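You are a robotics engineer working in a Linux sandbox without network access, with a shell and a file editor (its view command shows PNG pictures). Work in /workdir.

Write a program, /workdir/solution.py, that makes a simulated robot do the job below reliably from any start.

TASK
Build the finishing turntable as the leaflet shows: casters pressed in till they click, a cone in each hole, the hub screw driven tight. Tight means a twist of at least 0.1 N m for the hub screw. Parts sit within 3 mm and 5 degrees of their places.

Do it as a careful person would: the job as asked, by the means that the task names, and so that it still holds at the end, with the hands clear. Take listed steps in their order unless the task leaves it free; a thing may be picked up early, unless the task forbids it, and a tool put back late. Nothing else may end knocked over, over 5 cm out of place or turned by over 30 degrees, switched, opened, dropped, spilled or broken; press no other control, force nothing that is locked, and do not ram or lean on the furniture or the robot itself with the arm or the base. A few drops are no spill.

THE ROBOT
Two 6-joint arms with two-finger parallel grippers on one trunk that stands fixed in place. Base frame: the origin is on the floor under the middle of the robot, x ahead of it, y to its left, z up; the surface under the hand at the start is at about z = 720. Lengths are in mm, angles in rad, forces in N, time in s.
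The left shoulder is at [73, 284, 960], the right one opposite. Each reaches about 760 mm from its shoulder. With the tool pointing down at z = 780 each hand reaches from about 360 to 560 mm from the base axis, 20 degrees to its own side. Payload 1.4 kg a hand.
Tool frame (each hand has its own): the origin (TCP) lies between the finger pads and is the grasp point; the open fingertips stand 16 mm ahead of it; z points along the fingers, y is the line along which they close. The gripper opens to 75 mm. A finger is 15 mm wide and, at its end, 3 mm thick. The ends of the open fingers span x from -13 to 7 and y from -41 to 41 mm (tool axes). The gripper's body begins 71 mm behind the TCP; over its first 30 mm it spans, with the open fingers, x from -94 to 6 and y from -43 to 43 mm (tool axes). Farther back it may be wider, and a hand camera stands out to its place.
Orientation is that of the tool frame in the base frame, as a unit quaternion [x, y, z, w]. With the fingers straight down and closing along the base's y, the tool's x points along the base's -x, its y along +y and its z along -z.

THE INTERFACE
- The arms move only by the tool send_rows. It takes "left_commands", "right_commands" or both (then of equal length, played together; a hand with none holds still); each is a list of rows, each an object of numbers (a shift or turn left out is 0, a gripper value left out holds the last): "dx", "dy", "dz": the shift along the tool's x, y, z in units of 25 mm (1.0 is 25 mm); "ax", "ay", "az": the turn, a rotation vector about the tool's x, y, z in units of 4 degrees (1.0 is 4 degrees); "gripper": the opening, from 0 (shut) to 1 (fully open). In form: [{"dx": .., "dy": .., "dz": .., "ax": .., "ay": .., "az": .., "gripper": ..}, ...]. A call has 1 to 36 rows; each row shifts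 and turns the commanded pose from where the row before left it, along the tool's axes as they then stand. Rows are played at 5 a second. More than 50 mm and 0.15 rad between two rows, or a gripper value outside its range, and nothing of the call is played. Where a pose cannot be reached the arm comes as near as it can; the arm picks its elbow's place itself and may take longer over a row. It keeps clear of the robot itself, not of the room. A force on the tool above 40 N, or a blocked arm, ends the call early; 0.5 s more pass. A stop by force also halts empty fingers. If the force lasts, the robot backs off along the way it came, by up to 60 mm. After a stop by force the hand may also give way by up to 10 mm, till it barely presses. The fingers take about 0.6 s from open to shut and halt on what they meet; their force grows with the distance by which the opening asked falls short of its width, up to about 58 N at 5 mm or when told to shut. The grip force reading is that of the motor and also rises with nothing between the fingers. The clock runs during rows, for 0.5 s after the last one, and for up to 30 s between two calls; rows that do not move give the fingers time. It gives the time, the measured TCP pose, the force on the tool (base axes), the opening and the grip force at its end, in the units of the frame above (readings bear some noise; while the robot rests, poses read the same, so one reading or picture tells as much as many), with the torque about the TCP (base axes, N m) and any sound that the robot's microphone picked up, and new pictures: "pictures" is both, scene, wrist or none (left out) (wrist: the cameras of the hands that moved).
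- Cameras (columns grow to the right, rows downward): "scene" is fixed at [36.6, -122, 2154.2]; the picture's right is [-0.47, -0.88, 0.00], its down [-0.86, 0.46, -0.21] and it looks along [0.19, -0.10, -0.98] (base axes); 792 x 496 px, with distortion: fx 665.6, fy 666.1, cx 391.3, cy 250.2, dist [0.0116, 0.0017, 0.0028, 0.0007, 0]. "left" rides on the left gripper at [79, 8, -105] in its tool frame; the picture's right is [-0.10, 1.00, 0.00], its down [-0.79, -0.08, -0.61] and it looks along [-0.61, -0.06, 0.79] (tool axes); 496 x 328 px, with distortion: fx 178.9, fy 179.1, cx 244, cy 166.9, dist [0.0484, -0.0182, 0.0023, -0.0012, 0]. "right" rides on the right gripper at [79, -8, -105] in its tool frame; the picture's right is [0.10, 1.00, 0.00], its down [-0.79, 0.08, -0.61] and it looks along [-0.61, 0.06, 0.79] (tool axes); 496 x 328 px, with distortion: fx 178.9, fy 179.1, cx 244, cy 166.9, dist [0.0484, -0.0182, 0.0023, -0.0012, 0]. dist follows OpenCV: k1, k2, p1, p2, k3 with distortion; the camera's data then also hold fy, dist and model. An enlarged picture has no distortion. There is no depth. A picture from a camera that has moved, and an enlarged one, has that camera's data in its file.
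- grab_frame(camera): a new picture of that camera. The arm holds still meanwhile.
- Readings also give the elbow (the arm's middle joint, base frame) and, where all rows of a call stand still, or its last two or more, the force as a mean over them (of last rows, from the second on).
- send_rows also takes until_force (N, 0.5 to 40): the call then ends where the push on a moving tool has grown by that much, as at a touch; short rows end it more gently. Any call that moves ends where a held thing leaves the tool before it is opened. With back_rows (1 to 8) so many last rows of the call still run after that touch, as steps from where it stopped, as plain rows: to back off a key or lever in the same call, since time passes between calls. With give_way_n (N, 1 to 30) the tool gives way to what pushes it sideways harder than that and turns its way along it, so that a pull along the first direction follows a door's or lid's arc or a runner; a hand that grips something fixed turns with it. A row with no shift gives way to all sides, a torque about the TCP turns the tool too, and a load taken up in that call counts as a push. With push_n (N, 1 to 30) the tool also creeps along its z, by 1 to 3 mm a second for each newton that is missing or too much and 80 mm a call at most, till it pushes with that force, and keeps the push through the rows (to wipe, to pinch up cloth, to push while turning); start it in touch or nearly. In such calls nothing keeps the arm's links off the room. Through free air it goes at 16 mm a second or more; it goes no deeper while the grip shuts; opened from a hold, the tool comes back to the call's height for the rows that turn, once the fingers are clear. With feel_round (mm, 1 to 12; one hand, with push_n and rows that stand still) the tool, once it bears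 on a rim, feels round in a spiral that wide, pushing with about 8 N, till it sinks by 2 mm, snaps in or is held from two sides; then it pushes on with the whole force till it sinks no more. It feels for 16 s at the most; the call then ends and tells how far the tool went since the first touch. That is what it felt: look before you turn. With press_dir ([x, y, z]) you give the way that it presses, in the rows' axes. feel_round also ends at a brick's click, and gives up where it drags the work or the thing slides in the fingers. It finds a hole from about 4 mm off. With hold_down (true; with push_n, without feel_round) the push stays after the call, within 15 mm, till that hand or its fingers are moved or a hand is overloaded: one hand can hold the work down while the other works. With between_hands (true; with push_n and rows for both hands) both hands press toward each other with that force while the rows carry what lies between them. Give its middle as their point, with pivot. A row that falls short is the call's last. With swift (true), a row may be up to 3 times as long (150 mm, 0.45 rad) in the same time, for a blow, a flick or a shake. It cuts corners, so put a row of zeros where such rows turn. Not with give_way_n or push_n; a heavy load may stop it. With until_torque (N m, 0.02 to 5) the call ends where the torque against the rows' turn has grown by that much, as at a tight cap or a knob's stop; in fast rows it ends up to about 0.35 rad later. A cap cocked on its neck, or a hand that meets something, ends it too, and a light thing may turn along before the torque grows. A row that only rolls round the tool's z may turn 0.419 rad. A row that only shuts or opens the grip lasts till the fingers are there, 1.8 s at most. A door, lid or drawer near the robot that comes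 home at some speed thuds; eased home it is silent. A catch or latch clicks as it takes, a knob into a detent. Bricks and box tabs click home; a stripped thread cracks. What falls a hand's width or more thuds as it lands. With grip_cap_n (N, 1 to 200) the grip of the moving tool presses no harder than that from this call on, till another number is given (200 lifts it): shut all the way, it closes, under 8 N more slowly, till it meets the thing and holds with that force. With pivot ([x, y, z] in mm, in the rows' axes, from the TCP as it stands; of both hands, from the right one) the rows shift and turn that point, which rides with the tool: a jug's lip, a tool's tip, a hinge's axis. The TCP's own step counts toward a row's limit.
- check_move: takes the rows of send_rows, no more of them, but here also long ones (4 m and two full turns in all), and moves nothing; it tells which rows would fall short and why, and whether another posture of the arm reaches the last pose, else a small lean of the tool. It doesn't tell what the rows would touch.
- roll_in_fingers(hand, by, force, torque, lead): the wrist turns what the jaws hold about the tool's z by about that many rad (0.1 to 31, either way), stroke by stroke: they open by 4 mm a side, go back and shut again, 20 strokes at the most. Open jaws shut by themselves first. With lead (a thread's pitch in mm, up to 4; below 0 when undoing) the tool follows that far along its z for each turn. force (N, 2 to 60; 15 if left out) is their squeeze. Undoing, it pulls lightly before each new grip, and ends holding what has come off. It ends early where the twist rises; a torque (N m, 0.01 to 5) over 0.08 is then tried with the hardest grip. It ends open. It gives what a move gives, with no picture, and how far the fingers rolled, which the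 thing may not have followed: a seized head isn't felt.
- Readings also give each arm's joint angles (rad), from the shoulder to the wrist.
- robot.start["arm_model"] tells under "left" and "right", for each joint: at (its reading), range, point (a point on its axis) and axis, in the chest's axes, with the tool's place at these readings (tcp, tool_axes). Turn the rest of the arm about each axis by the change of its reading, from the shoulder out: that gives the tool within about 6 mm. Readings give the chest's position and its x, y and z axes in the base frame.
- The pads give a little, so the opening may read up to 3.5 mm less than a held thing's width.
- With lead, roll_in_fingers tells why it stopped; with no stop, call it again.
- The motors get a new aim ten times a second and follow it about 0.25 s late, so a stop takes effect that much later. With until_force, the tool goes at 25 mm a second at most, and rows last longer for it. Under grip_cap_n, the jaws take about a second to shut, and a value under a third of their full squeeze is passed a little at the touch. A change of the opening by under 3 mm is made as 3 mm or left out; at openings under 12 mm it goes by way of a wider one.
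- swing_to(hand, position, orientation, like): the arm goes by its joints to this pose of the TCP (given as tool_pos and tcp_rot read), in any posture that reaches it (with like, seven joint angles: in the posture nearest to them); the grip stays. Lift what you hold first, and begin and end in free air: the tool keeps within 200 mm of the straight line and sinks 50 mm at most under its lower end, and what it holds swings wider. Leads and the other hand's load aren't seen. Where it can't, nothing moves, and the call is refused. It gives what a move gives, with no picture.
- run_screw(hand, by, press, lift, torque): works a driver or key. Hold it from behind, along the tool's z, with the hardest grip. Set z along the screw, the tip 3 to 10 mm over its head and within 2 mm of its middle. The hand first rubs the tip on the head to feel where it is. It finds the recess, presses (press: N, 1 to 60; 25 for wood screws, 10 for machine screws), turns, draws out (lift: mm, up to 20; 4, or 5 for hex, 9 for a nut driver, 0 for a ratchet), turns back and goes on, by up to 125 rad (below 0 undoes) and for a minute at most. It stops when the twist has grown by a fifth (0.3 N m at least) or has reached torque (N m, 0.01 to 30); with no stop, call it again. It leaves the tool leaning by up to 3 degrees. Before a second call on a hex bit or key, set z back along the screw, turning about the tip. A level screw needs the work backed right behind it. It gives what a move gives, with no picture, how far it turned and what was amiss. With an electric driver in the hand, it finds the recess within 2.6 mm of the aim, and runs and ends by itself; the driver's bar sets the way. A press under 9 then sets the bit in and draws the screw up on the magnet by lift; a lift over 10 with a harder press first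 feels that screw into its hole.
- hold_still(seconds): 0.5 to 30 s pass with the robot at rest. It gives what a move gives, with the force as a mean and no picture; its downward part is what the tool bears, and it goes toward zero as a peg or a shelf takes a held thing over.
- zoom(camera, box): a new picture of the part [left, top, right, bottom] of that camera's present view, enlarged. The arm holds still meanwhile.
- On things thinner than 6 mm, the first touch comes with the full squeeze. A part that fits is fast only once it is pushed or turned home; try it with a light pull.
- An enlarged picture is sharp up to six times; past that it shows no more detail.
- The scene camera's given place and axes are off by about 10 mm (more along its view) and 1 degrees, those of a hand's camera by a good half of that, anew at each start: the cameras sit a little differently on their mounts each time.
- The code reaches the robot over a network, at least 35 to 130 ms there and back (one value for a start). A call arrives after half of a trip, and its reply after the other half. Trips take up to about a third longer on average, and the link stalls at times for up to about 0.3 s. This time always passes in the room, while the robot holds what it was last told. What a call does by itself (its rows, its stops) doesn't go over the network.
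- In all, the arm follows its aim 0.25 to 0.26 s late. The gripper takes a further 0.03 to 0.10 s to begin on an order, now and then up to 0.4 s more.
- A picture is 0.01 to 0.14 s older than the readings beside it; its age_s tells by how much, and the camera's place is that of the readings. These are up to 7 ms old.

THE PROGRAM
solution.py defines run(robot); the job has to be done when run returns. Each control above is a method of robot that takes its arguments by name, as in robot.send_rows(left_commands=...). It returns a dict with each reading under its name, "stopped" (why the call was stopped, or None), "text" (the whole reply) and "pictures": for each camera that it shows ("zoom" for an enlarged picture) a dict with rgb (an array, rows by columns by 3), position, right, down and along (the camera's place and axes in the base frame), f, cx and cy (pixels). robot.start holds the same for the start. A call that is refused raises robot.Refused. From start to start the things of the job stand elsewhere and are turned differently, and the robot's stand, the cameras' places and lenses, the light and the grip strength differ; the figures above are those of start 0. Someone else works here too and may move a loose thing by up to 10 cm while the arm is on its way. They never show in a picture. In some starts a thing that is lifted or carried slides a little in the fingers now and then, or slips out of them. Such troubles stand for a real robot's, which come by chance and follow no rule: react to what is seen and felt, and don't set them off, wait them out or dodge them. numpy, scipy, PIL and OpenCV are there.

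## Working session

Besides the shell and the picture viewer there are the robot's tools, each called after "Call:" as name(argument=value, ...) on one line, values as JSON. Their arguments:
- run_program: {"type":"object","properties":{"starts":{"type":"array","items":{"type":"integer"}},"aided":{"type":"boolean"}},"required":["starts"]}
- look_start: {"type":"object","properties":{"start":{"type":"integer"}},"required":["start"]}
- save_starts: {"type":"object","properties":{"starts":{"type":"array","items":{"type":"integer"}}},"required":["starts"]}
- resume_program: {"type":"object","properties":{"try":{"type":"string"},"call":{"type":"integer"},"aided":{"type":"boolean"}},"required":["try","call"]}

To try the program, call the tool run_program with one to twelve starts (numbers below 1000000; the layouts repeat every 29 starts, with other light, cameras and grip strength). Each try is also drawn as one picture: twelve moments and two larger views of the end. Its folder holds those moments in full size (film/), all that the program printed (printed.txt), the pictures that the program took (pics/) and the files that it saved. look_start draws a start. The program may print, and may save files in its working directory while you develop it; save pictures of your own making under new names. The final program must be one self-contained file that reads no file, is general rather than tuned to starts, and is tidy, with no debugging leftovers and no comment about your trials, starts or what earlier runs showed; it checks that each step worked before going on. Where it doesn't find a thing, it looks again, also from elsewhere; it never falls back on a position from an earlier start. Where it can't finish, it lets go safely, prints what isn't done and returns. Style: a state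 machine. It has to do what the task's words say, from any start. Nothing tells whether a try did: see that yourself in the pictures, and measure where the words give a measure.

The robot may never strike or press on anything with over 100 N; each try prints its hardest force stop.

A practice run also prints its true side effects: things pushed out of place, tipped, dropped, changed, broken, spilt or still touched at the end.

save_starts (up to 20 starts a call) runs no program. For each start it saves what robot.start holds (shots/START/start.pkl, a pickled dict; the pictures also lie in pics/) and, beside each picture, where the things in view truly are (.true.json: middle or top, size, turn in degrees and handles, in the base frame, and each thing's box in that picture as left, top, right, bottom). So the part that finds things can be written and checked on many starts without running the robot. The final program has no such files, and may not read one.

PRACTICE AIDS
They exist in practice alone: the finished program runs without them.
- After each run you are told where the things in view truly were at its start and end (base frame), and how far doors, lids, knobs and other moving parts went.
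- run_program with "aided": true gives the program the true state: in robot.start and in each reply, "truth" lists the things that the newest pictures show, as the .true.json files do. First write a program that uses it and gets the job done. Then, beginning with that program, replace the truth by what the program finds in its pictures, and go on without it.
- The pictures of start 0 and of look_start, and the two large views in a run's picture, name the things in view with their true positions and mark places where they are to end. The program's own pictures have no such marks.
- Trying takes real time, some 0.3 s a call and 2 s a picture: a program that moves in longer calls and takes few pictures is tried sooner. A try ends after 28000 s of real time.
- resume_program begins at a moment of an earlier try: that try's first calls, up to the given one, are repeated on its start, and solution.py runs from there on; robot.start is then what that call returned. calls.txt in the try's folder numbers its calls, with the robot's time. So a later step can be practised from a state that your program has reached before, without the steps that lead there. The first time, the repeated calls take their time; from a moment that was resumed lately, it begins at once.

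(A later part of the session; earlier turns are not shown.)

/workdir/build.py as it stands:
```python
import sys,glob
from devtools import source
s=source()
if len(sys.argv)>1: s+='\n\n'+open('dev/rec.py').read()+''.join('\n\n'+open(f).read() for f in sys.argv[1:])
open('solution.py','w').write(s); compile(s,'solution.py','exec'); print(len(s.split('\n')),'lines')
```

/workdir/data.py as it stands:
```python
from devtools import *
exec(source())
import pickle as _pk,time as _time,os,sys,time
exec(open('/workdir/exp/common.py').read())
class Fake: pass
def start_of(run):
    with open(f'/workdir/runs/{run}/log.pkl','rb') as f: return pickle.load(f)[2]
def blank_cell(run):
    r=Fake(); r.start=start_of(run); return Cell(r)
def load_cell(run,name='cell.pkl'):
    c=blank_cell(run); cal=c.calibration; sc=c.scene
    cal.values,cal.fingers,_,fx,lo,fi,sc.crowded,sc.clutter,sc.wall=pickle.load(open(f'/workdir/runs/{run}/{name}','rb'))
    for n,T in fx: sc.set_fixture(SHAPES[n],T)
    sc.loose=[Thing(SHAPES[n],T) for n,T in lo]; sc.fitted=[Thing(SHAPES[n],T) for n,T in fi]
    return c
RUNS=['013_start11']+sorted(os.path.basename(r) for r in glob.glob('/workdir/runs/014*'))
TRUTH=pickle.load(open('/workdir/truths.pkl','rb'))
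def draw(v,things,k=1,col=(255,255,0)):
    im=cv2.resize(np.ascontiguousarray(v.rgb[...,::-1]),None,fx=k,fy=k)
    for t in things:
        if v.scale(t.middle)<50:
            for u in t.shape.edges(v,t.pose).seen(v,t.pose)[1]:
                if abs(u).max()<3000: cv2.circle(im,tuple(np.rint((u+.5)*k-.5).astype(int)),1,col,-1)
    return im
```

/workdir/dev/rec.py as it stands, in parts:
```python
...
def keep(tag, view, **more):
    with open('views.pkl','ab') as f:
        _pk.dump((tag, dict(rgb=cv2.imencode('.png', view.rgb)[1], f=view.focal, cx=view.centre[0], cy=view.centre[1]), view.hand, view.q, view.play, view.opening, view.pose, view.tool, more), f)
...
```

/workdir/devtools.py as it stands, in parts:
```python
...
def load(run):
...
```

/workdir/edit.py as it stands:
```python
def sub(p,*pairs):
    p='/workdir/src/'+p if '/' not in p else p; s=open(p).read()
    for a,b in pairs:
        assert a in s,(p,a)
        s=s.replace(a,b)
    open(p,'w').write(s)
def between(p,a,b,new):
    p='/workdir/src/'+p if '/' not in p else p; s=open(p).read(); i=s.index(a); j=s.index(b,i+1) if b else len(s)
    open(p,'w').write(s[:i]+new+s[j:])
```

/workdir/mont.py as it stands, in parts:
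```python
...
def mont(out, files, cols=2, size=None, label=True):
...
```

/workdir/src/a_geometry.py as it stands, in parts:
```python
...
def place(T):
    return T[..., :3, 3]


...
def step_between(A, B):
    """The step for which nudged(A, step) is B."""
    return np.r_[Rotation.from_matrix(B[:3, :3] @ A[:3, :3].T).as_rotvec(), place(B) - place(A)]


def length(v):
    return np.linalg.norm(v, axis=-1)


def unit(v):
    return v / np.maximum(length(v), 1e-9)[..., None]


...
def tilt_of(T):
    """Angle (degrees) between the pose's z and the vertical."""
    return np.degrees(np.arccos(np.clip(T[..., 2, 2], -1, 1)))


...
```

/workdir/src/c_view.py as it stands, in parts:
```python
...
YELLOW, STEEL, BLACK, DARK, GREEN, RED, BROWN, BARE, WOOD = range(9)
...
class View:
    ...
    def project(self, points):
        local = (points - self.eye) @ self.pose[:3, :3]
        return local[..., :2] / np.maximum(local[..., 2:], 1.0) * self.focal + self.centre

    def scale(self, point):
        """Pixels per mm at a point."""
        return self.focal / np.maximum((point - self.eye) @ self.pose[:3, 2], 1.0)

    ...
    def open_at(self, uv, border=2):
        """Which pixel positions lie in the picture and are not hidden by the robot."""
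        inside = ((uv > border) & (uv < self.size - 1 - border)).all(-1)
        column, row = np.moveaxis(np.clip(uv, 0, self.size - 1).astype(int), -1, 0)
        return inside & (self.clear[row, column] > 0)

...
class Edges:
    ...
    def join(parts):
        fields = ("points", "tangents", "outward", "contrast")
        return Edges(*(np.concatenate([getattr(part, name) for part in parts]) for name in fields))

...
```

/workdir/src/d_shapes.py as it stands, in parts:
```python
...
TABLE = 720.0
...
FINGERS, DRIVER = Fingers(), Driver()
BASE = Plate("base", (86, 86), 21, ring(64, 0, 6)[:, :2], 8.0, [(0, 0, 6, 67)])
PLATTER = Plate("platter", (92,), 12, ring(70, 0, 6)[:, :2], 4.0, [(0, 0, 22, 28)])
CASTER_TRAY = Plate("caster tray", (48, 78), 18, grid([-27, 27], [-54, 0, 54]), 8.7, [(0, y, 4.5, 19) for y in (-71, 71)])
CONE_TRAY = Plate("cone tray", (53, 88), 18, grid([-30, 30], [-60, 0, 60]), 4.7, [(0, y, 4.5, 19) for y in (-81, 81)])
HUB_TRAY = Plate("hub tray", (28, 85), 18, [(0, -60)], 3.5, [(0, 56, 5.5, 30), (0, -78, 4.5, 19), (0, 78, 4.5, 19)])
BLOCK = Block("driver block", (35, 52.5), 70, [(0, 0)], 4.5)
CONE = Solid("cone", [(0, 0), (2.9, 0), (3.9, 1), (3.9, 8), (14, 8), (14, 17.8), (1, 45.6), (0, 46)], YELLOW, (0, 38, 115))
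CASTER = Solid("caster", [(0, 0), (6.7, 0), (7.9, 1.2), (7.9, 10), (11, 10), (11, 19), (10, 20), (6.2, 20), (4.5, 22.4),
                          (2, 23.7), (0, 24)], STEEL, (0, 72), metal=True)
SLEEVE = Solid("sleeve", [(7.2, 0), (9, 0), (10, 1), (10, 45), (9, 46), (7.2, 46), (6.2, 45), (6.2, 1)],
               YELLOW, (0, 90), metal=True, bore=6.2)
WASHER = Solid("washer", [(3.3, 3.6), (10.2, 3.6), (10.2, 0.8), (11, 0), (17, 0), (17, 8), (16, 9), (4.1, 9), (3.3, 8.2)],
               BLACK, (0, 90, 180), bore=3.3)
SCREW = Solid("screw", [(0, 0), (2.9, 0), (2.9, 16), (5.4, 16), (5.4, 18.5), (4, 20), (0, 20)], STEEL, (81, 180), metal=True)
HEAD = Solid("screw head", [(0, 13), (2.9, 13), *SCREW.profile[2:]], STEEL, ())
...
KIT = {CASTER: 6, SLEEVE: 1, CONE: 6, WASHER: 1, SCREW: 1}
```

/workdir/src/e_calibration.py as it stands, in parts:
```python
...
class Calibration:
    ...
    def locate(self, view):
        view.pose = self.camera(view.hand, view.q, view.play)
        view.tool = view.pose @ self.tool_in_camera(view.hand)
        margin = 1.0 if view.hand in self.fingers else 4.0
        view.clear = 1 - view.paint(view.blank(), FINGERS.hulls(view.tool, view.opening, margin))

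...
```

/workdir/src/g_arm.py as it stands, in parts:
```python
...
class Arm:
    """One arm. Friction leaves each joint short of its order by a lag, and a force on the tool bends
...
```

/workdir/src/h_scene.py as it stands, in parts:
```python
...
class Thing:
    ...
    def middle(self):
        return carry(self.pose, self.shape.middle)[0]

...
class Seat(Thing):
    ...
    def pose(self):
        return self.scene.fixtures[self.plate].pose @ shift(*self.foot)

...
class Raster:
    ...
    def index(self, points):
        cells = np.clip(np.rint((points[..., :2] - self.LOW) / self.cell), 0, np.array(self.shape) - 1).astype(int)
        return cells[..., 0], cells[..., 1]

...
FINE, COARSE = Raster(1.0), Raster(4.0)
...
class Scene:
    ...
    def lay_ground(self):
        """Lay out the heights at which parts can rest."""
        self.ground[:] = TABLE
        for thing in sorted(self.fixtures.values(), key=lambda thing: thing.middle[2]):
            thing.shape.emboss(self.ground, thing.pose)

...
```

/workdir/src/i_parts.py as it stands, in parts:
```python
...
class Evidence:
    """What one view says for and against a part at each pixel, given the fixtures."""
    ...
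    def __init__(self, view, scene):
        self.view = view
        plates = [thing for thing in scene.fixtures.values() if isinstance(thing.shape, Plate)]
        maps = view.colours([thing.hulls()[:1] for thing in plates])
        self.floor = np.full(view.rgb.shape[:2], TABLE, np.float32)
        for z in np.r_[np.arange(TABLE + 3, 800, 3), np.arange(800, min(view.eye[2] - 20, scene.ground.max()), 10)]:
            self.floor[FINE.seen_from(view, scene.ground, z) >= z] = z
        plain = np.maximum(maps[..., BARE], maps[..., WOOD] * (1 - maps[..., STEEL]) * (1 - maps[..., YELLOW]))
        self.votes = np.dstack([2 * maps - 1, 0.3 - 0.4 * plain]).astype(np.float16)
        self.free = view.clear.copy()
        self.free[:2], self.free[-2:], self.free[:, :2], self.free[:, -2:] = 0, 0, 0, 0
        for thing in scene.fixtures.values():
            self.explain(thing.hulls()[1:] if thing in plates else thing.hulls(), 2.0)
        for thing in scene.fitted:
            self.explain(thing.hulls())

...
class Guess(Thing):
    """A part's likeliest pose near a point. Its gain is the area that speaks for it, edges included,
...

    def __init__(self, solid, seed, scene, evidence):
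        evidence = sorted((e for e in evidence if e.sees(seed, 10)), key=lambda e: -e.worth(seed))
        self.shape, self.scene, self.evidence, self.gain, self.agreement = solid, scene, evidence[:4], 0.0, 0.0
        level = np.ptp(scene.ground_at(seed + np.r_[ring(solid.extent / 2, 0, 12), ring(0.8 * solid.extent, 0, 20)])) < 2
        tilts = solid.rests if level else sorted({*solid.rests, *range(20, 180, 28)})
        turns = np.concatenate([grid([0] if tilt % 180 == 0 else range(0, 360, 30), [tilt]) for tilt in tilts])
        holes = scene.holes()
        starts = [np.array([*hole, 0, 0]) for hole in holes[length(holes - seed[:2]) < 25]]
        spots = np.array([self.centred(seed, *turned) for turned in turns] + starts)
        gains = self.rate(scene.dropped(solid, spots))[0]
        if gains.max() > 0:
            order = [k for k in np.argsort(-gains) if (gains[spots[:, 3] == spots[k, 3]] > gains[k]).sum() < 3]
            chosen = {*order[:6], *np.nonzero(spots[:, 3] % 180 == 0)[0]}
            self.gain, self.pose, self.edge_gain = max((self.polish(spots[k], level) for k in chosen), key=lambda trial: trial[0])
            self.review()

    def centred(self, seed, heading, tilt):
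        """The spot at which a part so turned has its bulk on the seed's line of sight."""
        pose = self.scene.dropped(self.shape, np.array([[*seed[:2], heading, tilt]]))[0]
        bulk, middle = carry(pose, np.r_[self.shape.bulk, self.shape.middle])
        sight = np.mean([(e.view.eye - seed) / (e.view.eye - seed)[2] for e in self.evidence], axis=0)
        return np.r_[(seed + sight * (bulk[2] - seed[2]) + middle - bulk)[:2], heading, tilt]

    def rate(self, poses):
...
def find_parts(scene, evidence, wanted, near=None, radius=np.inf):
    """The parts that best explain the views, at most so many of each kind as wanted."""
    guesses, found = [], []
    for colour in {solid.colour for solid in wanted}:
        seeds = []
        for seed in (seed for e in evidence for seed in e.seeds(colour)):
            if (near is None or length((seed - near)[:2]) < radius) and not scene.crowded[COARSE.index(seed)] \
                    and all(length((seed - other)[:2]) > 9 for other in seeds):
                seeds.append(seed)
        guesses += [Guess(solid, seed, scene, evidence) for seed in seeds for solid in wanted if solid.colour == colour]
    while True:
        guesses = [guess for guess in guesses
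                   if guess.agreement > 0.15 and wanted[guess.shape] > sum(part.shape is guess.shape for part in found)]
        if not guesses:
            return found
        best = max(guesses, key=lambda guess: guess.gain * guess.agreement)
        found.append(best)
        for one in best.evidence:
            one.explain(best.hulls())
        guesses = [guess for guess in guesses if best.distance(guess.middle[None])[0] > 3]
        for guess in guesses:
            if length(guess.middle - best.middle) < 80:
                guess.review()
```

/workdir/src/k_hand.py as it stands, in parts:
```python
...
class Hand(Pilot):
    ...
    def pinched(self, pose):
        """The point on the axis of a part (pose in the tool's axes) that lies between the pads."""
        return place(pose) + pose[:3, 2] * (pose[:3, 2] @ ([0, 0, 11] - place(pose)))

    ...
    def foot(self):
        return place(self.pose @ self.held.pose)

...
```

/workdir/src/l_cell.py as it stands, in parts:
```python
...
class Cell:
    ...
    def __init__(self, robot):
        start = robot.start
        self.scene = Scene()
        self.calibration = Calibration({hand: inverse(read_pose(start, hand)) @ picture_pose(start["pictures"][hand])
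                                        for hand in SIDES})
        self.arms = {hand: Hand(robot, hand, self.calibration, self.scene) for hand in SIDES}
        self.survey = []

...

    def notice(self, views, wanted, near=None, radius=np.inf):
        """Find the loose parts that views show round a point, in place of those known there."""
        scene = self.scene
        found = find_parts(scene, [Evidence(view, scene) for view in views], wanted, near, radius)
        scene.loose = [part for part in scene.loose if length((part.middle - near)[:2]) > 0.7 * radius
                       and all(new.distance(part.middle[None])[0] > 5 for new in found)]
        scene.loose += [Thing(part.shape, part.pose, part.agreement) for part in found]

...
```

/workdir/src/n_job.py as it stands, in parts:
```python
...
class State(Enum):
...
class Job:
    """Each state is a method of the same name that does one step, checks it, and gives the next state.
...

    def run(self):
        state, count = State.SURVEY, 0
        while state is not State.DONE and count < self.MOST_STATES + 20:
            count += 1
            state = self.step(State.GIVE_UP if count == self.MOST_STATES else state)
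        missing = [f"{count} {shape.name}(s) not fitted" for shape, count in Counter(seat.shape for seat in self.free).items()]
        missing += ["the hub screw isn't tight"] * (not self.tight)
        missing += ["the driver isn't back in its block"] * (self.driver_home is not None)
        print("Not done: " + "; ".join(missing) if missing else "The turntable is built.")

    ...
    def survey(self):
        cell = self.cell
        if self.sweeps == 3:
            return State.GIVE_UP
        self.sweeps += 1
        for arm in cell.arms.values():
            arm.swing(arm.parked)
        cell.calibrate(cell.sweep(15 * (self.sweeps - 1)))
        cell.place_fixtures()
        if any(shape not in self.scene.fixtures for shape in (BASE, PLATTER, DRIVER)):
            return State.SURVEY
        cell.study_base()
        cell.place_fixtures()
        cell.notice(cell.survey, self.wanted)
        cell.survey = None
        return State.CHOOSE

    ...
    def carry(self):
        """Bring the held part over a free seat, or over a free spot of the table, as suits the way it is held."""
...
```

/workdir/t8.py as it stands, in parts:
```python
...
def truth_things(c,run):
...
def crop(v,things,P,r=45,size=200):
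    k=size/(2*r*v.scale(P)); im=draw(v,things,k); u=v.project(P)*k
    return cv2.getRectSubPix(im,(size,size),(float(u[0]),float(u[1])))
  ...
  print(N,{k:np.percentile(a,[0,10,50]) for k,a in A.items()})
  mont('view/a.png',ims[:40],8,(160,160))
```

```bash
cd /workdir && python - <<'E'
from edit import *
sub('l_cell.py',('''        scene.loose = [part for part in scene.loose if length((part.middle - near)[:2]) > 0.7 * radius
''','''        scene.loose = [part for part in scene.loose if near is not None and length((part.middle - near)[:2]) > 0.7 * radius
'''))
E
cat > dev/job.py <<'E'
# ---- dev wrapper for the whole job
import zlib as _zl, io as _io, os as _os, resource as _res
NAMES={'painting cone':CONE,'ball caster':CASTER,'bronze sleeve':SLEEVE,'hub washer':WASHER,'hub screw':SCREW,'turntable platter':PLATTER,'turntable base':BASE}
SHAPES={s.name:s for s in (BASE,PLATTER,CASTER_TRAY,CONE_TRAY,HUB_TRAY,BLOCK,DRIVER,HEAD,*KIT)}
_G=globals()
class _P(_pk.Pickler):
    def persistent_id(s,o):
        if o is s.job.robot: return ('robot',)
        if o is s.job.scene.ground: return ('ground',)
        if isinstance(o,(Plate,Solid,Driver)): return ('shape',o.name)
        if isinstance(o,type) and _G.get(o.__name__) is o: return ('class',o.__name__)
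        if isinstance(o,np.ndarray) and o.dtype==np.uint8 and o.ndim==3: return ('zeros',o.shape)
class _U(_pk.Unpickler):
    def persistent_load(s,p):
        return {'robot':lambda:s.robot,'ground':lambda:np.zeros(FINE.shape,np.float32),'shape':lambda:SHAPES[p[1]],'class':lambda:_G[p[1]],'zeros':lambda:np.zeros(p[1],np.uint8)}[p[0]]()
def snapshot(job,state):
    b=_io.BytesIO(); p=_P(b); p.job=job; p.dump(job)
    with open('states.pkl','ab') as f: _pk.dump((job.robot.n,job.robot.t,state.name,_zl.compress(b.getvalue())),f)
def snapshots(run):
    with open(f'/workdir/runs/{run}/states.pkl','rb') as f:
        while True:
            try: yield _pk.load(f)
            except Exception: return
def restore(blob,robot):
    u=_U(_io.BytesIO(_zl.decompress(blob))); u.robot=robot; job=u.load(); job.scene.lay_ground()
    class R: start=_pk.load(open('/workdir/runs/014_start0/log.pkl','rb'))[2]
    fresh=Job(R)
    for a,b in [(job,fresh),(job.cell,fresh.cell),(job.scene,fresh.scene),*zip(job.cell.arms.values(),fresh.cell.arms.values())]:
        for k,v in vars(b).items():
            if k not in vars(a): setattr(a,k,v)
    return job
def f1(x): return '('+' '.join('%.1f'%v for v in np.ravel(x))+')'
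def f0(x): return '('+' '.join('%.0f'%v for v in np.ravel(x))+')'
def true_near(robot,shape,p):
    ts=[t for t in robot.truth or [] if NAMES.get(t['name']) is shape]
    if not ts: return ''
    t=min(ts,key=lambda t:length(np.array(t['centre'])-p)); return f"T{f0(t['centre'])}t{t['tilt']}"
def around(cls,name,after):
    f=getattr(cls,name) if not isinstance(cls,dict) else cls[name]
    def g(*a,**k):
        t0=_time.process_time(); r=f(*a,**k); after(r,_time.process_time()-t0,*a,**k); return r
    if isinstance(cls,dict): cls[name]=g
    else: setattr(cls,name,g)
def say(*a): print('   ',*a)
def instrument(robot):
    S={'state':''}
    def kept(v,dt,a,*b,**k): keep(S['state'],v,n=robot.n,held=a.held and (a.held.shape.name,a.held.pose))
    around(Arm,'picture',kept)
    around(Hand,'peck',lambda r,dt,a,rim,entry:say('peck',r,'depth %.1f'%(rim-a.foot[2]),'#%d'%robot.n))
    around(Hand,'aim',lambda r,dt,a,goal,h,*b:say('aim',r,f1(a.foot-place(goal)),'tilt %.1f'%tilt_of(a.pose@a.held.pose)))
    def insp(r,dt,a):
        p=a.held.pose; say('held %.2f'%r,f1(a.pinched(p)),'lean %.1f %.1f'%(np.degrees(np.arctan2(p[0,2],-p[2,2])),np.degrees(np.arcsin(p[1,2]))),'h %.1f'%((a.pinched(p)-place(p))@p[:3,2]),'w',a.opening)
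    around(Hand,'inspect',insp)
    around(Cell,'fit_plate',lambda r,dt,c,plate,view,*b:say('plate',plate.name,'%.2f'%r.support,'sight %.2f'%r.in_sight,f1(step_between(c.scene.fixtures[plate].pose,r.pose)[2:]*[57.3,1,1,1]),'#%d'%robot.n))
    around(Cell,'measure_seat',lambda r,dt,c,seat:say('seat %.1f mm %.1f deg %.2f'%r,f0(seat.middle),true_near(robot,seat.shape,seat.middle)))
    around(_G,'find_parts',lambda r,dt,sc,*b:say('found %.0fs'%dt,'; '.join(f'{p.shape.name}{f0(p.middle)}t{tilt_of(p.pose):.0f} a{p.agreement:.2f} {true_near(robot,p.shape,p.middle) if len(r)<5 else ""}' for p in r)))
    around(_G,'relocate',lambda r,dt,sc,part,*b:say('reloc',f1(place(r[0])-place(part.pose)),'shown %.2f agree %.2f'%r[1:]))
    def pm(m,dt,c,part,*b):
        say('plan %.0fs'%dt,m and f"{m.arm.hand} cost {m.cost:.1f} {'seat' if m.seat else 'TABLE'}{f0(place(m.setting@m.grasp))} t{tilt_of(m.setting@m.grasp):.0f} slant {180-tilt_of(m.taking):.0f}/{180-tilt_of(m.setting):.0f} open {m.opening}")
    around(_G,'plan_move',pm)
    around(_G,'pin',lambda r,dt,*b:say('pin %.2f'%r))
    around(_G,'find_bit',lambda r,dt,v,g,s:say('bit %.2f'%r[1],'vs guess',f1(place(r[0])-place(g)),'miss',f1(place(r[0])-place(S['job'].screw_top)),'tilt %.1f'%tilt_of(r[0])))
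    around(Hand,'grip',lambda r,dt,a,p:say('grip',a.opening))
    around(Calibration,'find_fingers',lambda r,dt,c,h,v:say('fingers',h,r))
    read=Arm.read
    def rd(a,reply):
        if reply.get('heard') and reply is not getattr(a,'reply',None): say('HEARD',reply['heard'],'#%d'%robot.n)
        read(a,reply)
    Arm.read=rd
    step=Job.step
    def st(job,state):
        S['state']=state.name; S['job']=job
        if job.cell.survey is None: snapshot(job,state)
        print(f'#{robot.n} {robot.t:.0f}s cpu{_time.process_time():.0f} {state.name}',job.free[0].shape.name if job.free else '',len(job.free))
        if state.name==STOP or robot.t>LONGEST: raise SystemError('stop')
        return step(job,state)
    Job.step=st
    return S
def verdict(robot):
    robot.grab_frame(camera='scene'); T=robot.truth or []
    get=lambda n:[t for t in T if t['name']==n]
    for n in NAMES:
        print('END',n,' '.join(f"{f0(t['centre'])}t{t['tilt']}" for t in get(n)))
    print('END',[(t['name'][-5:],t['centre'],t.get('tilt',t.get('now'))) for t in T if 'screwdriver' in t['name']])
STOP,LONGEST=None,9000
def go(robot):
    S=instrument(robot)
    try:
        if robot.start['time_s']>0:
            run=open('/workdir/resume.txt').read().split()[0]; t=robot.start['time_s']
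            n,t0,name,blob=min(snapshots(run),key=lambda s:abs(s[1]-t)+1e-9*s[0]); print('resumed',n,t0,t,name)
            job=restore(blob,robot); robot.n,robot.t=n,t
            job.run(State[name])
        else: Job(robot).run()
    except SystemError: pass
    finally:
        print('END t %.0f calls %d cpu %.0f mem %d'%(robot.t,robot.n,_time.process_time(),_res.getrusage(0).ru_maxrss/1024))
        if robot.truth: verdict(robot)
E
python - <<'E'
from edit import *
sub('n_job.py',('''    def run(self):
        state, count = State.SURVEY, 0
''','''    def run(self, state=State.SURVEY):
        count = 0
'''))
E
cat > t16.py <<'E'
from data import *
import resource
from t8 import truth_things
for run in sys.argv[1:]:
    c=load_cell(run); sc=c.scene; sc.loose=[]; V=[v for v in kept(run,View) if v.tag=='survey']
    for v in V: c.calibration.locate(v)
    t0=time.time(); c.notice(V,dict(KIT)); TT=truth_things(c,run)
    print(run,'%.0fs'%(time.time()-t0),len(V),resource.getrusage(0).ru_maxrss//1024)
    for t in TT:
        p=min([p for p in sc.loose if p.shape is t.shape],key=lambda p:length(p.middle-t.middle),default=None)
        if p is None or length(p.middle-t.middle)>15: print('  missed',t.shape.name,t.middle.round(),t.t['tilt'])
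    for p in sc.loose:
        if p.shape is SCREW or min(length(p.middle-t.middle) for t in TT if t.shape is p.shape)>15: print('  extra',p.shape.name,p.middle.round(),'%.2f'%p.agreement)
E
(python t16.py 013_start11 014_start0 014_start2 014_start4 014_start9 014_start14 > /tmp/a.txt 2>&1 &  python t16.py 014_start17 014_start18 014_start22 014_start25 014_start26 > /tmp/b.txt 2>&1; wait); cat /tmp/a.txt /tmp/b.txt
```

```text
013_start11 59s 32 323
  extra screw [315.  12. 724.] 1.15
014_start0 29s 32 333
  missed sleeve [ 294. -110.  743.] 0
  extra screw [ 359. -162.  724.] 1.13
  extra sleeve [347. 301. 726.] 0.41
014_start2 38s 32 333
  missed sleeve [327. 402. 729.] 90
  extra sleeve [282. 605. 728.] 0.52
  extra screw [673.  48. 725.] 0.83
014_start4 60s 32 333
  extra screw [498.  15. 724.] 1.64
014_start9 40s 32 333
  missed sleeve [415. 230. 743.] 0
  extra screw [390.  35. 744.] 0.76
  extra sleeve [392. 404. 730.] 0.24
014_start14 44s 32 333
  missed sleeve [499. 217. 743.] 0
  missed cone [ 375. -137.  743.] 0
  extra screw [585.  71. 724.] 1.03
  extra sleeve [712. 233. 743.] 0.42
014_start17 56s 32 321
  extra screw [ 565. -378.  723.] 0.94
014_start18 37s 32 330
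  extra screw [626. 888. 725.] 1.00
014_start22 22s 32 330
  missed sleeve [410. 214. 743.] 0
  extra screw [ 390. -127.  725.] 1.21
  extra sleeve [827. 538. 743.] 0.16
014_start25 47s 32 330
  extra screw [ 292. -267.  724.] 1.44
014_start26 33s 32 330
  extra screw [278. 115. 723.] 1.57
```

```bash
cd /workdir && cat > t17.py <<'E'
from data import *
from t8 import truth_things, crop
ims=[]
for run,fp in (('014_start0',(347,301,726)),('014_start2',(282,605,728)),('014_start9',(392,404,730)),('014_start14',(712,233,743)),('014_start22',(827,538,743)),('014_start18',(626,888,725))):
    c=load_cell(run); sc=c.scene; sc.loose=[]; V=[v for v in kept(run,View) if v.tag=='survey']
    for v in V: c.calibration.locate(v)
    t=[t for t in truth_things(c,run) if t.shape is SLEEVE][0]
    E=[Evidence(v,sc) for v in V if v.open_at(v.project(t.middle)) and v.scale(t.middle)<50]
    g=Guess(SLEEVE,t.middle*[1,1,0]+[0,0,732],sc,E)
    seeds=[s for e in E for s in e.seeds(YELLOW) if length((s-t.middle)[:2])<30]
    print(run,t.middle.round(),'%.2f %.0f'%(g.agreement,g.gain),tilt_of(g.pose),len(seeds),sc.crowded[COARSE.index(t.middle)],sc.crowded[COARSE.index(np.array(fp))])
    for P,k in ((t.middle,4),(np.array(fp,float),3)):
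        vs=sorted([v for v in V if v.open_at(v.project(P)) and v.scale(P)<50],key=lambda v:-v.scale(P)*unit(v.eye-P)[2])[:k]
        row=[crop(v,[],P,50,150) for v in vs]; ims+=row+[np.zeros((150,150,3),np.uint8)]*(k-len(row))
mont('view/a.png',ims,7,(150,150))
E
python t17.py
```

```text
014_start0 [ 294. -110.  743.] 0.83 365 0.07358498140339238 6 False False
014_start2 [327. 402. 729.] 0.24 155 82.95623225966094 4 False False
014_start9 [415. 230. 743.] 0.88 370 0.06656760900705441 3 False False
014_start14 [499. 217. 743.] 0.59 281 0.3352597324496337 9 False False
014_start22 [410. 214. 743.] 0.99 483 0.11115402140607689 7 False False
014_start18 [392. 197. 729.] 0.53 415 90.0712433135948 8 False False
```

View /workdir/view/a.png

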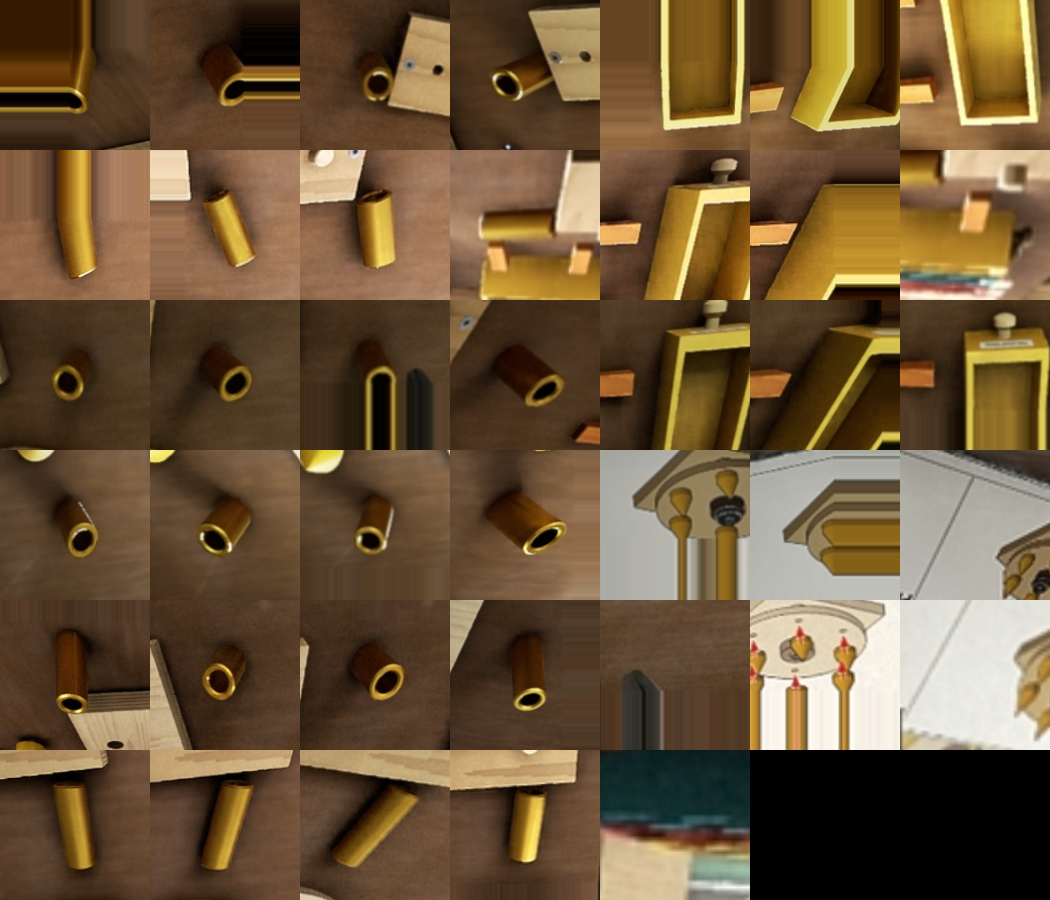

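```bash
cd /workdir && cat > t17.py <<'E'
from data import *
from t8 import truth_things, crop
for run in ('014_start0','014_start2','014_start9','014_start14','014_start22'):
    c=load_cell(run); sc=c.scene; sc.loose=[]; V=[v for v in kept(run,View) if v.tag=='survey']
    for v in V: c.calibration.locate(v)
    t=[t for t in truth_things(c,run) if t.shape is SLEEVE][0]
    E=[Evidence(v,sc) for v in V]; seeds=[]
    for seed in (s for e in E for s in e.seeds(YELLOW)):
        if not sc.crowded[COARSE.index(seed)] and all(length((seed - other)[:2]) > 9 for other in seeds): seeds.append(seed)
    print(run,len(seeds))
    for s in seeds:
        if length((s-t.middle)[:2])<45:
            print('  ',(s-t.middle).round(),['%s a%.2f g%.0f'%(k.name,g.agreement,g.gain)+(' t%.0f %s'%(tilt_of(g.pose),(g.middle-t.middle).round()) if g.gain else '') for k in (SLEEVE,CONE) for g in [Guess(k,s,sc,E)]])
E
python t17.py
```

```text
014_start0 64
   [  6. -13. -11.] ['sleeve a0.00 g0', 'cone a0.00 g0']
   [ 4. 12.  4.] ['sleeve a0.00 g0', 'cone a0.00 g0']
   [ 26.  -7. -11.] ['sleeve a0.00 g0', 'cone a0.00 g0']
   [ -5.  -9. -11.] ['sleeve a0.00 g0', 'cone a0.00 g0']
   [16. 10. -9.] ['sleeve a0.00 g0', 'cone a0.00 g0']
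014_start2 70
   [0. 1. 3.] ['sleeve a0.21 g139 t100 [2. 0. 1.]', 'cone a0.00 g0']
   [10.  4.  3.] ['sleeve a0.00 g0', 'cone a0.00 g0']
   [23.  3.  3.] ['sleeve a0.00 g0', 'cone a0.00 g0']
   [  3. -24.   3.] ['sleeve a0.00 g0', 'cone a0.00 g0']
014_start9 71
   [  7.  -9. -11.] ['sleeve a0.00 g0', 'cone a0.00 g0']
   [  9.  13. -11.] ['sleeve a0.00 g0', 'cone a0.00 g0']
   [ 12.  30. -11.] ['sleeve a0.00 g0', 'cone a0.00 g0']
014_start14 68
   [ 13.  -7. -11.] ['sleeve a0.00 g0', 'cone a0.00 g0']
   [ 14.   7. -11.] ['sleeve a0.00 g0', 'cone a0.00 g0']
   [ 26.  14. -11.] ['sleeve a0.00 g0', 'cone a0.00 g0']
   [  6.  26. -11.] ['sleeve a0.00 g0', 'cone a0.00 g0']
   [ 15.  23. -11.] ['sleeve a0.00 g0', 'cone a0.00 g0']
   [-7. 41. -8.] ['sleeve a0.00 g0', 'cone a0.00 g0']
014_start22 67
   [  9. -15. -11.] ['sleeve a0.00 g0', 'cone a0.00 g0']
   [  8.  13. -11.] ['sleeve a0.00 g0', 'cone a0.00 g0']
   [ 10.   3. -11.] ['sleeve a0.00 g0', 'cone a0.00 g0']
   [  9.  28. -11.] ['sleeve a0.00 g0', 'cone a0.00 g0']
   [-12. -33.  -4.] ['sleeve a0.00 g0', 'cone a0.00 g0']
   [ -9. -13. -11.] ['sleeve a0.00 g0', 'cone a0.00 g0']
   [ 23.  32. -11.] ['sleeve a0.00 g0', 'cone a0.00 g0']
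   [ 5. 44. -5.] ['sleeve a0.00 g0', 'cone a0.00 g0']
   [ 26.  16. -11.] ['sleeve a0.00 g0', 'cone a0.00 g0']
   [ 34.  27. -11.] ['sleeve a0.00 g0', 'cone a0.00 g0']
```

```bash
cd /workdir && python - <<'E'
from edit import *
sub('i_parts.py',('''    def __init__(self, solid, seed, scene, evidence):
''','''    def __init__(self, solid, seed, eye, scene, evidence):
'''),
('''        spots = np.array([self.centred(seed, *turned) for turned in turns] + starts)
''','''        starts += [self.centred(seed, eye, 0, 0, [[0, 0, solid.height]])]
        spots = np.array([self.centred(seed, eye, *turned, solid.bulk) for turned in turns] + starts)
'''),
('''    def centred(self, seed, heading, tilt):
        """The spot at which a part so turned has its bulk on the seed's line of sight."""
''','''    def centred(self, seed, eye, heading, tilt, mark):
        """The spot at which a part so turned has a mark (in its own axes) on the line from the eye to the seed."""
'''),
('''        bulk, middle = carry(pose, np.r_[self.shape.bulk, self.shape.middle])
        sight = np.mean([(e.view.eye - seed) / (e.view.eye - seed)[2] for e in self.evidence], axis=0)
        return np.r_[(seed + sight * (bulk[2] - seed[2]) + middle - bulk)[:2], heading, tilt]
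''','''        mark, middle = carry(pose, np.r_[mark, self.shape.middle])
        return np.r_[(seed + (eye - seed) * (mark - seed)[2] / (eye - seed)[2] + middle - mark)[:2], heading, tilt]
'''),
('''        for seed in (seed for e in evidence for seed in e.seeds(colour)):
''','''        for seed, eye in ((seed, e.view.eye) for e in evidence for seed in e.seeds(colour)):
'''),
('''            if (near is None or length((seed - near)[:2]) < radius) and not scene.crowded[COARSE.index(seed)] \\
                    and all(length((seed - other)[:2]) > 9 for other in seeds):
                seeds.append(seed)
        guesses += [Guess(solid, seed, scene, evidence) for seed in seeds for solid in wanted if solid.colour == colour]
''','''            if length((seed - near)[:2]) < radius and not scene.crowded[COARSE.index(seed)] \\
                    and all(length((seed - other)[:2]) > 9 for other in seeds):
                seeds.append(seed)
                guesses += [Guess(solid, seed, eye, scene, evidence) for solid in wanted if solid.colour == colour]
'''),
('wanted, near=None, radius=np.inf):','wanted, near, radius):'),
('''self.floor = np.full(view.rgb.shape[:2], TABLE, np.float32)''','''self.floor = np.full(view.rgb.shape[:2], TABLE, np.int16)'''),
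)
sub('l_cell.py',('wanted, near=None, radius=np.inf):','wanted, near, radius):'),('near is not None and ',''))
sub('n_job.py',('cell.notice(cell.survey, self.wanted)','cell.notice(cell.survey, self.wanted, np.array([200.0, -130.0, TABLE]), 720)'))
sub('./t16.py',('c.notice(V,dict(KIT))','c.notice(V,dict(KIT),np.array([200.0, -130.0, TABLE]), 720)'))
E
python - <<'E'
import pickle,numpy as np
T=pickle.load(open('/workdir/truths.pkl','rb'))
P=np.array([t['centre'][:2] for n in T for t in T[n]]) if isinstance(T,dict) else None
print(np.sort(np.linalg.norm(P-[200,-130],axis=1))[-8:])
E
(python t16.py 013_start11 014_start0 014_start2 014_start4 014_start9 014_start14 > /tmp/a.txt 2>&1 &  python t16.py 014_start17 014_start18 014_start22 014_start25 014_start26 > /tmp/b.txt 2>&1; wait); cat /tmp/a.txt /tmp/b.txt
```

```text
[592.42214678 601.70590823 605.18592185 606.00082508 623.32335108
 626.00319488 647.65191268 680.81421842]
013_start11 46s 32 315
  extra screw [314.  14. 724.] 0.85
014_start0 35s 32 318
  extra screw [ 359. -162.  724.] 1.34
014_start2 36s 32 325
  missed sleeve [327. 402. 729.] 90
  extra screw [334.  89. 724.] 1.11
  extra sleeve [749. 256. 743.] 0.39
014_start4 45s 32 325
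  extra screw [498.  15. 724.] 1.64
014_start9 39s 32 325
  extra screw [390.  35. 744.] 0.76
014_start14 42s 32 330
  missed cone [ 375. -137.  743.] 0
  extra screw [584.  71. 724.] 1.40
014_start17 58s 32 315
  missed cone [ 424. -693.  743.] 0
  extra cone [ 426. -702.  731.] 0.78
  extra screw [ 565. -378.  725.] 1.66
014_start18 39s 32 320
  extra screw [387.   8. 725.] 1.23
014_start22 28s 32 322
  extra screw [ 390. -127.  725.] 1.07
014_start25 36s 32 322
  extra screw [ 292. -267.  724.] 1.44
014_start26 25s 32 323
  extra screw [278. 115. 723.] 1.53
```

```bash
cd /workdir && python build.py dev/job.py && cat > o.sh <<'E'
#!/bin/bash
# o.sh RUN FROM TO : print a run's log compactly
sed -n "${2:-1},${3:-\$}p" /workdir/runs/$1/out.txt | sed 's/  */ /g; s/np.float64//g' | cut -c1-${4:-220}
E
chmod +x o.sh
```

```text
2799 lines
```

Call:
run_program(starts=[0,1,3,5], aided=true)

```text
start 0: the program ran to its end; ended at 1791 s after 1215 calls; force stops 0; side effects: tt cone2 is still touched; picture: runs/029_start0/film.png
truly, at the start (base frame, mm): turntable base middle [307.0, -278.0, 753.0], turned -97.0 degrees; bronze sleeve middle [296.0, -105.0, 743.0], turned -159.0 degrees; turntable platter middle [468.0, 76.0, 734.0], turned 76.0 degrees; hub washer middle [234.0, -39.0, 724.0], turned 177.0 degrees; painting cone middle [497.0, -128.0, 743.0], turned -64.0 degrees; painting cone middle [590.0, -493.0, 730.0], turned 121.0 degrees; painting cone middle [595.0, -528.0, 743.0], turned 140.0 degrees; painting cone middle [568.0, -197.0, 743.0], turned 105.0 degrees; painting cone middle [507.0, -596.0, 743.0], turned 40.0 degrees; painting cone middle [340.0, -625.0, 743.0], turned 41.0 degrees; ball caster middle [307.0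, -571.0, 732.0], turned -16.0 degrees; ball caster middle [412.0, -153.0, 732.0], turned 96.0 degrees; ball caster middle [458.0, -255.0, 732.0], turned 107.0 degrees; ball caster middle [445.0, -327.0, 732.0], turned 103.0 degrees; ball caster middle [499.0, -281.0, 732.0], turned 5.0 degrees; ball caster middle [227.0, -523.0, 732.0], turned -143.0 degrees
truly, at the end (base frame, mm): turntable base middle [307.0, -278.0, 753.0], turned -97.0 degrees; bronze sleeve middle [307.0, -278.0, 764.0], turned -175.0 degrees; turntable platter middle [307.0, -277.0, 769.0], turned 31.0 degrees; hub washer middle [234.0, -39.0, 724.0], turned 177.0 degrees; painting cone middle [369.0, -312.0, 782.0], turned -79.0 degrees; painting cone middle [590.0, -493.0, 730.0], turned 121.0 degrees; painting cone middle [297.0, -369.0, 1063.0], turned 163.0 degrees; painting cone middle [568.0, -197.0, 743.0], turned 105.0 degrees; painting cone middle [507.0, -596.0, 743.0], turned 40.0 degrees; painting cone middle [368.0, -242.0, 782.0], turned 107.0 degrees; ball caster middle [300.0, -342.0, 743.0], turned -4.0 degrees; ball caster middle [366.0, -253.0, 743.0], turned 80.0 degrees; ball caster middle [256.0, -240.0, 743.0], turned 170.0 degrees; ball caster middle [314.0, -214.0, 743.0], turned 130.0 degrees; ball caster middle [248.0, -303.0, 743.0], turned 64.0 degrees; hub screw middle [360.0, -157.0, 724.0], turned -73.0 degrees

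start 1: the program ran to its end; ended at 7097 s after 5252 calls; force stops 0; side effects: none; picture: runs/029_start1/film.png
truly, at the start (base frame, mm): turntable base middle [438.0, -97.0, 753.0], turned 94.0 degrees; bronze sleeve middle [366.0, 243.0, 743.0], turned -109.0 degrees; turntable platter middle [549.0, 214.0, 734.0], turned 53.0 degrees; hub washer middle [290.0, 212.0, 724.0], turned -164.0 degrees; painting cone middle [298.0, -14.0, 743.0], turned 176.0 degrees; painting cone middle [572.0, -78.0, 743.0], turned 0.0 degrees; painting cone middle [621.0, -429.0, 743.0], turned -178.0 degrees; painting cone middle [565.0, -198.0, 743.0], turned -151.0 degrees; painting cone middle [423.0, -424.0, 743.0], turned 169.0 degrees; painting cone middle [571.0, -473.0, 743.0], turned -98.0 degrees; ball caster middle [576.0, -140.0, 732.0], turned 87.0 degrees; ball caster middle [523.0, -485.0, 732.0], turned 121.0 degrees; ball caster middle [500.0, -438.0, 732.0], turned 94.0 degrees; ball caster middle [597.0, 49.0, 732.0], turned -75.0 degrees; ball caster middle [283.0, -282.0, 732.0], turned -6.0 degrees; ball caster middle [424.0, 30.0, 732.0], turned -89.0 degrees
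truly, at the end (base frame, mm): turntable base middle [438.0, -97.0, 753.0], turned 94.0 degrees; bronze sleeve middle [438.0, -98.0, 764.0], turned -131.0 degrees; turntable platter middle [438.0, -98.0, 769.0], turned 37.0 degrees; hub washer middle [438.0, -98.0, 788.0], turned 167.0 degrees; painting cone middle [462.0, 230.0, 730.0], turned 66.0 degrees; painting cone middle [447.0, -167.0, 782.0], turned 23.0 degrees; painting cone middle [494.0, -56.0, 782.0], turned -117.0 degrees; painting cone middle [502.0, -126.0, 782.0], turned 136.0 degrees; painting cone middle [382.0, -139.0, 782.0], turned -159.0 degrees; painting cone middle [430.0, -28.0, 782.0], turned -35.0 degrees; ball caster middle [491.0, -61.0, 743.0], turned 175.0 degrees; ball caster middle [380.0, -70.0, 743.0], turned 130.0 degrees; ball caster middle [385.0, -133.0, 743.0], turned -95.0 degrees; ball caster middle [496.0, -125.0, 743.0], turned -6.0 degrees; ball caster middle [433.0, -33.0, 743.0], turned -105.0 degrees; hub screw middle [438.0, -97.0, 786.0], turned -33.0 degrees

start 3: the program ran to its end; ended at 513 s after 373 calls; force stops 0; side effects: none; picture: runs/029_start3/film.png
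truly, at the start (base frame, mm): turntable base middle [539.0, 42.0, 753.0], turned 88.0 degrees; bronze sleeve middle [284.0, 411.0, 743.0], turned 45.0 degrees; turntable platter middle [482.0, 333.0, 734.0], turned 110.0 degrees; hub washer middle [251.0, 101.0, 724.0], turned -128.0 degrees; painting cone middle [526.0, -343.0, 743.0], turned -128.0 degrees; painting cone middle [335.0, -54.0, 743.0], turned 55.0 degrees; painting cone middle [394.0, -111.0, 743.0], turned -82.0 degrees; painting cone middle [248.0, 12.0, 743.0], turned 102.0 degrees; painting cone middle [317.0, -305.0, 743.0], turned -171.0 degrees; painting cone middle [376.0, 23.0, 743.0], turned 95.0 degrees; ball caster middle [418.0, 142.0, 732.0], turned -74.0 degrees; ball caster middle [608.0, -209.0, 732.0], turned 117.0 degrees; ball caster middle [389.0, -183.0, 732.0], turned -23.0 degrees; ball caster middle [232.0, -179.0, 732.0], turned -164.0 degrees; ball caster middle [495.0, -283.0, 732.0], turned -60.0 degrees; ball caster middle [248.0, -81.0, 732.0], turned -91.0 degrees
truly, at the end (base frame, mm): turntable base middle [538.0, 42.0, 753.0], turned 89.0 degrees; bronze sleeve middle [284.0, 411.0, 743.0], turned 45.0 degrees; turntable platter middle [482.0, 333.0, 734.0], turned 110.0 degrees; hub washer middle [251.0, 101.0, 724.0], turned -128.0 degrees; painting cone middle [526.0, -343.0, 743.0], turned -128.0 degrees; painting cone middle [335.0, -54.0, 743.0], turned 55.0 degrees; painting cone middle [394.0, -111.0, 743.0], turned -82.0 degrees; painting cone middle [248.0, 12.0, 743.0], turned 102.0 degrees; painting cone middle [317.0, -305.0, 743.0], turned -171.0 degrees; painting cone middle [376.0, 23.0, 743.0], turned 95.0 degrees; ball caster middle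 [418.0, 142.0, 732.0], turned -74.0 degrees; ball caster middle [540.0, 106.0, 743.0], turned 148.0 degrees; ball caster middle [389.0, -183.0, 732.0], turned -23.0 degrees; ball caster middle [232.0, -179.0, 732.0], turned -164.0 degrees; ball caster middle [506.0, -286.0, 732.0], turned -64.0 degrees; ball caster middle [248.0, -81.0, 732.0], turned -91.0 degrees

start 5: the program ran to its end; ended at 7176 s after 5513 calls; force stops 0; side effects: tt cone1 is still touched; picture: runs/029_start5/film.png
truly, at the start (base frame, mm): turntable base middle [495.0, 94.0, 753.0], turned -74.0 degrees; bronze sleeve middle [223.0, 361.0, 743.0], turned 7.0 degrees; turntable platter middle [485.0, 348.0, 734.0], turned -23.0 degrees; hub washer middle [280.0, 190.0, 724.0], turned -151.0 degrees; painting cone middle [290.0, 117.0, 743.0], turned -135.0 degrees; painting cone middle [449.0, -262.0, 743.0], turned -55.0 degrees; painting cone middle [606.0, -235.0, 743.0], turned -122.0 degrees; painting cone middle [305.0, -305.0, 743.0], turned -175.0 degrees; painting cone middle [222.0, -6.0, 743.0], turned 168.0 degrees; painting cone middle [385.0, -111.0, 743.0], turned -121.0 degrees; ball caster middle [515.0, -50.0, 732.0], turned 172.0 degrees; ball caster middle [319.0, -43.0, 732.0], turned -95.0 degrees; ball caster middle [427.0, -47.0, 732.0], turned 152.0 degrees; ball caster middle [370.0, -59.0, 732.0], turned 43.0 degrees; ball caster middle [368.0, -293.0, 732.0], turned -171.0 degrees; ball caster middle [238.0, -198.0, 732.0], turned 177.0 degrees
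truly, at the end (base frame, mm): turntable base middle [497.0, 95.0, 753.0], turned -76.0 degrees; bronze sleeve middle [497.0, 95.0, 764.0], turned -166.0 degrees; turntable platter middle [496.0, 95.0, 769.0], turned 170.0 degrees; hub washer middle [280.0, 190.0, 724.0], turned -151.0 degrees; painting cone middle [290.0, 117.0, 743.0], turned -135.0 degrees; painting cone middle [302.0, -373.0, 1057.0], turned -123.0 degrees; painting cone middle [565.0, 84.0, 782.0], turned -175.0 degrees; painting cone middle [305.0, -305.0, 743.0], turned -175.0 degrees; painting cone middle [222.0, -6.0, 743.0], turned 168.0 degrees; painting cone middle [427.0, 108.0, 782.0], turned 140.0 degrees; ball caster middle [481.0, 157.0, 743.0], turned -71.0 degrees; ball caster middle [542.0, 140.0, 743.0], turned -165.0 degrees; ball caster middle [451.0, 50.0, 743.0], turned 99.0 degrees; ball caster middle [512.0, 33.0, 743.0], turned -137.0 degrees; ball caster middle [435.0, 112.0, 743.0], turned 15.0 degrees; hub screw middle [332.0, 34.0, 724.0], turned -165.0 degrees
```

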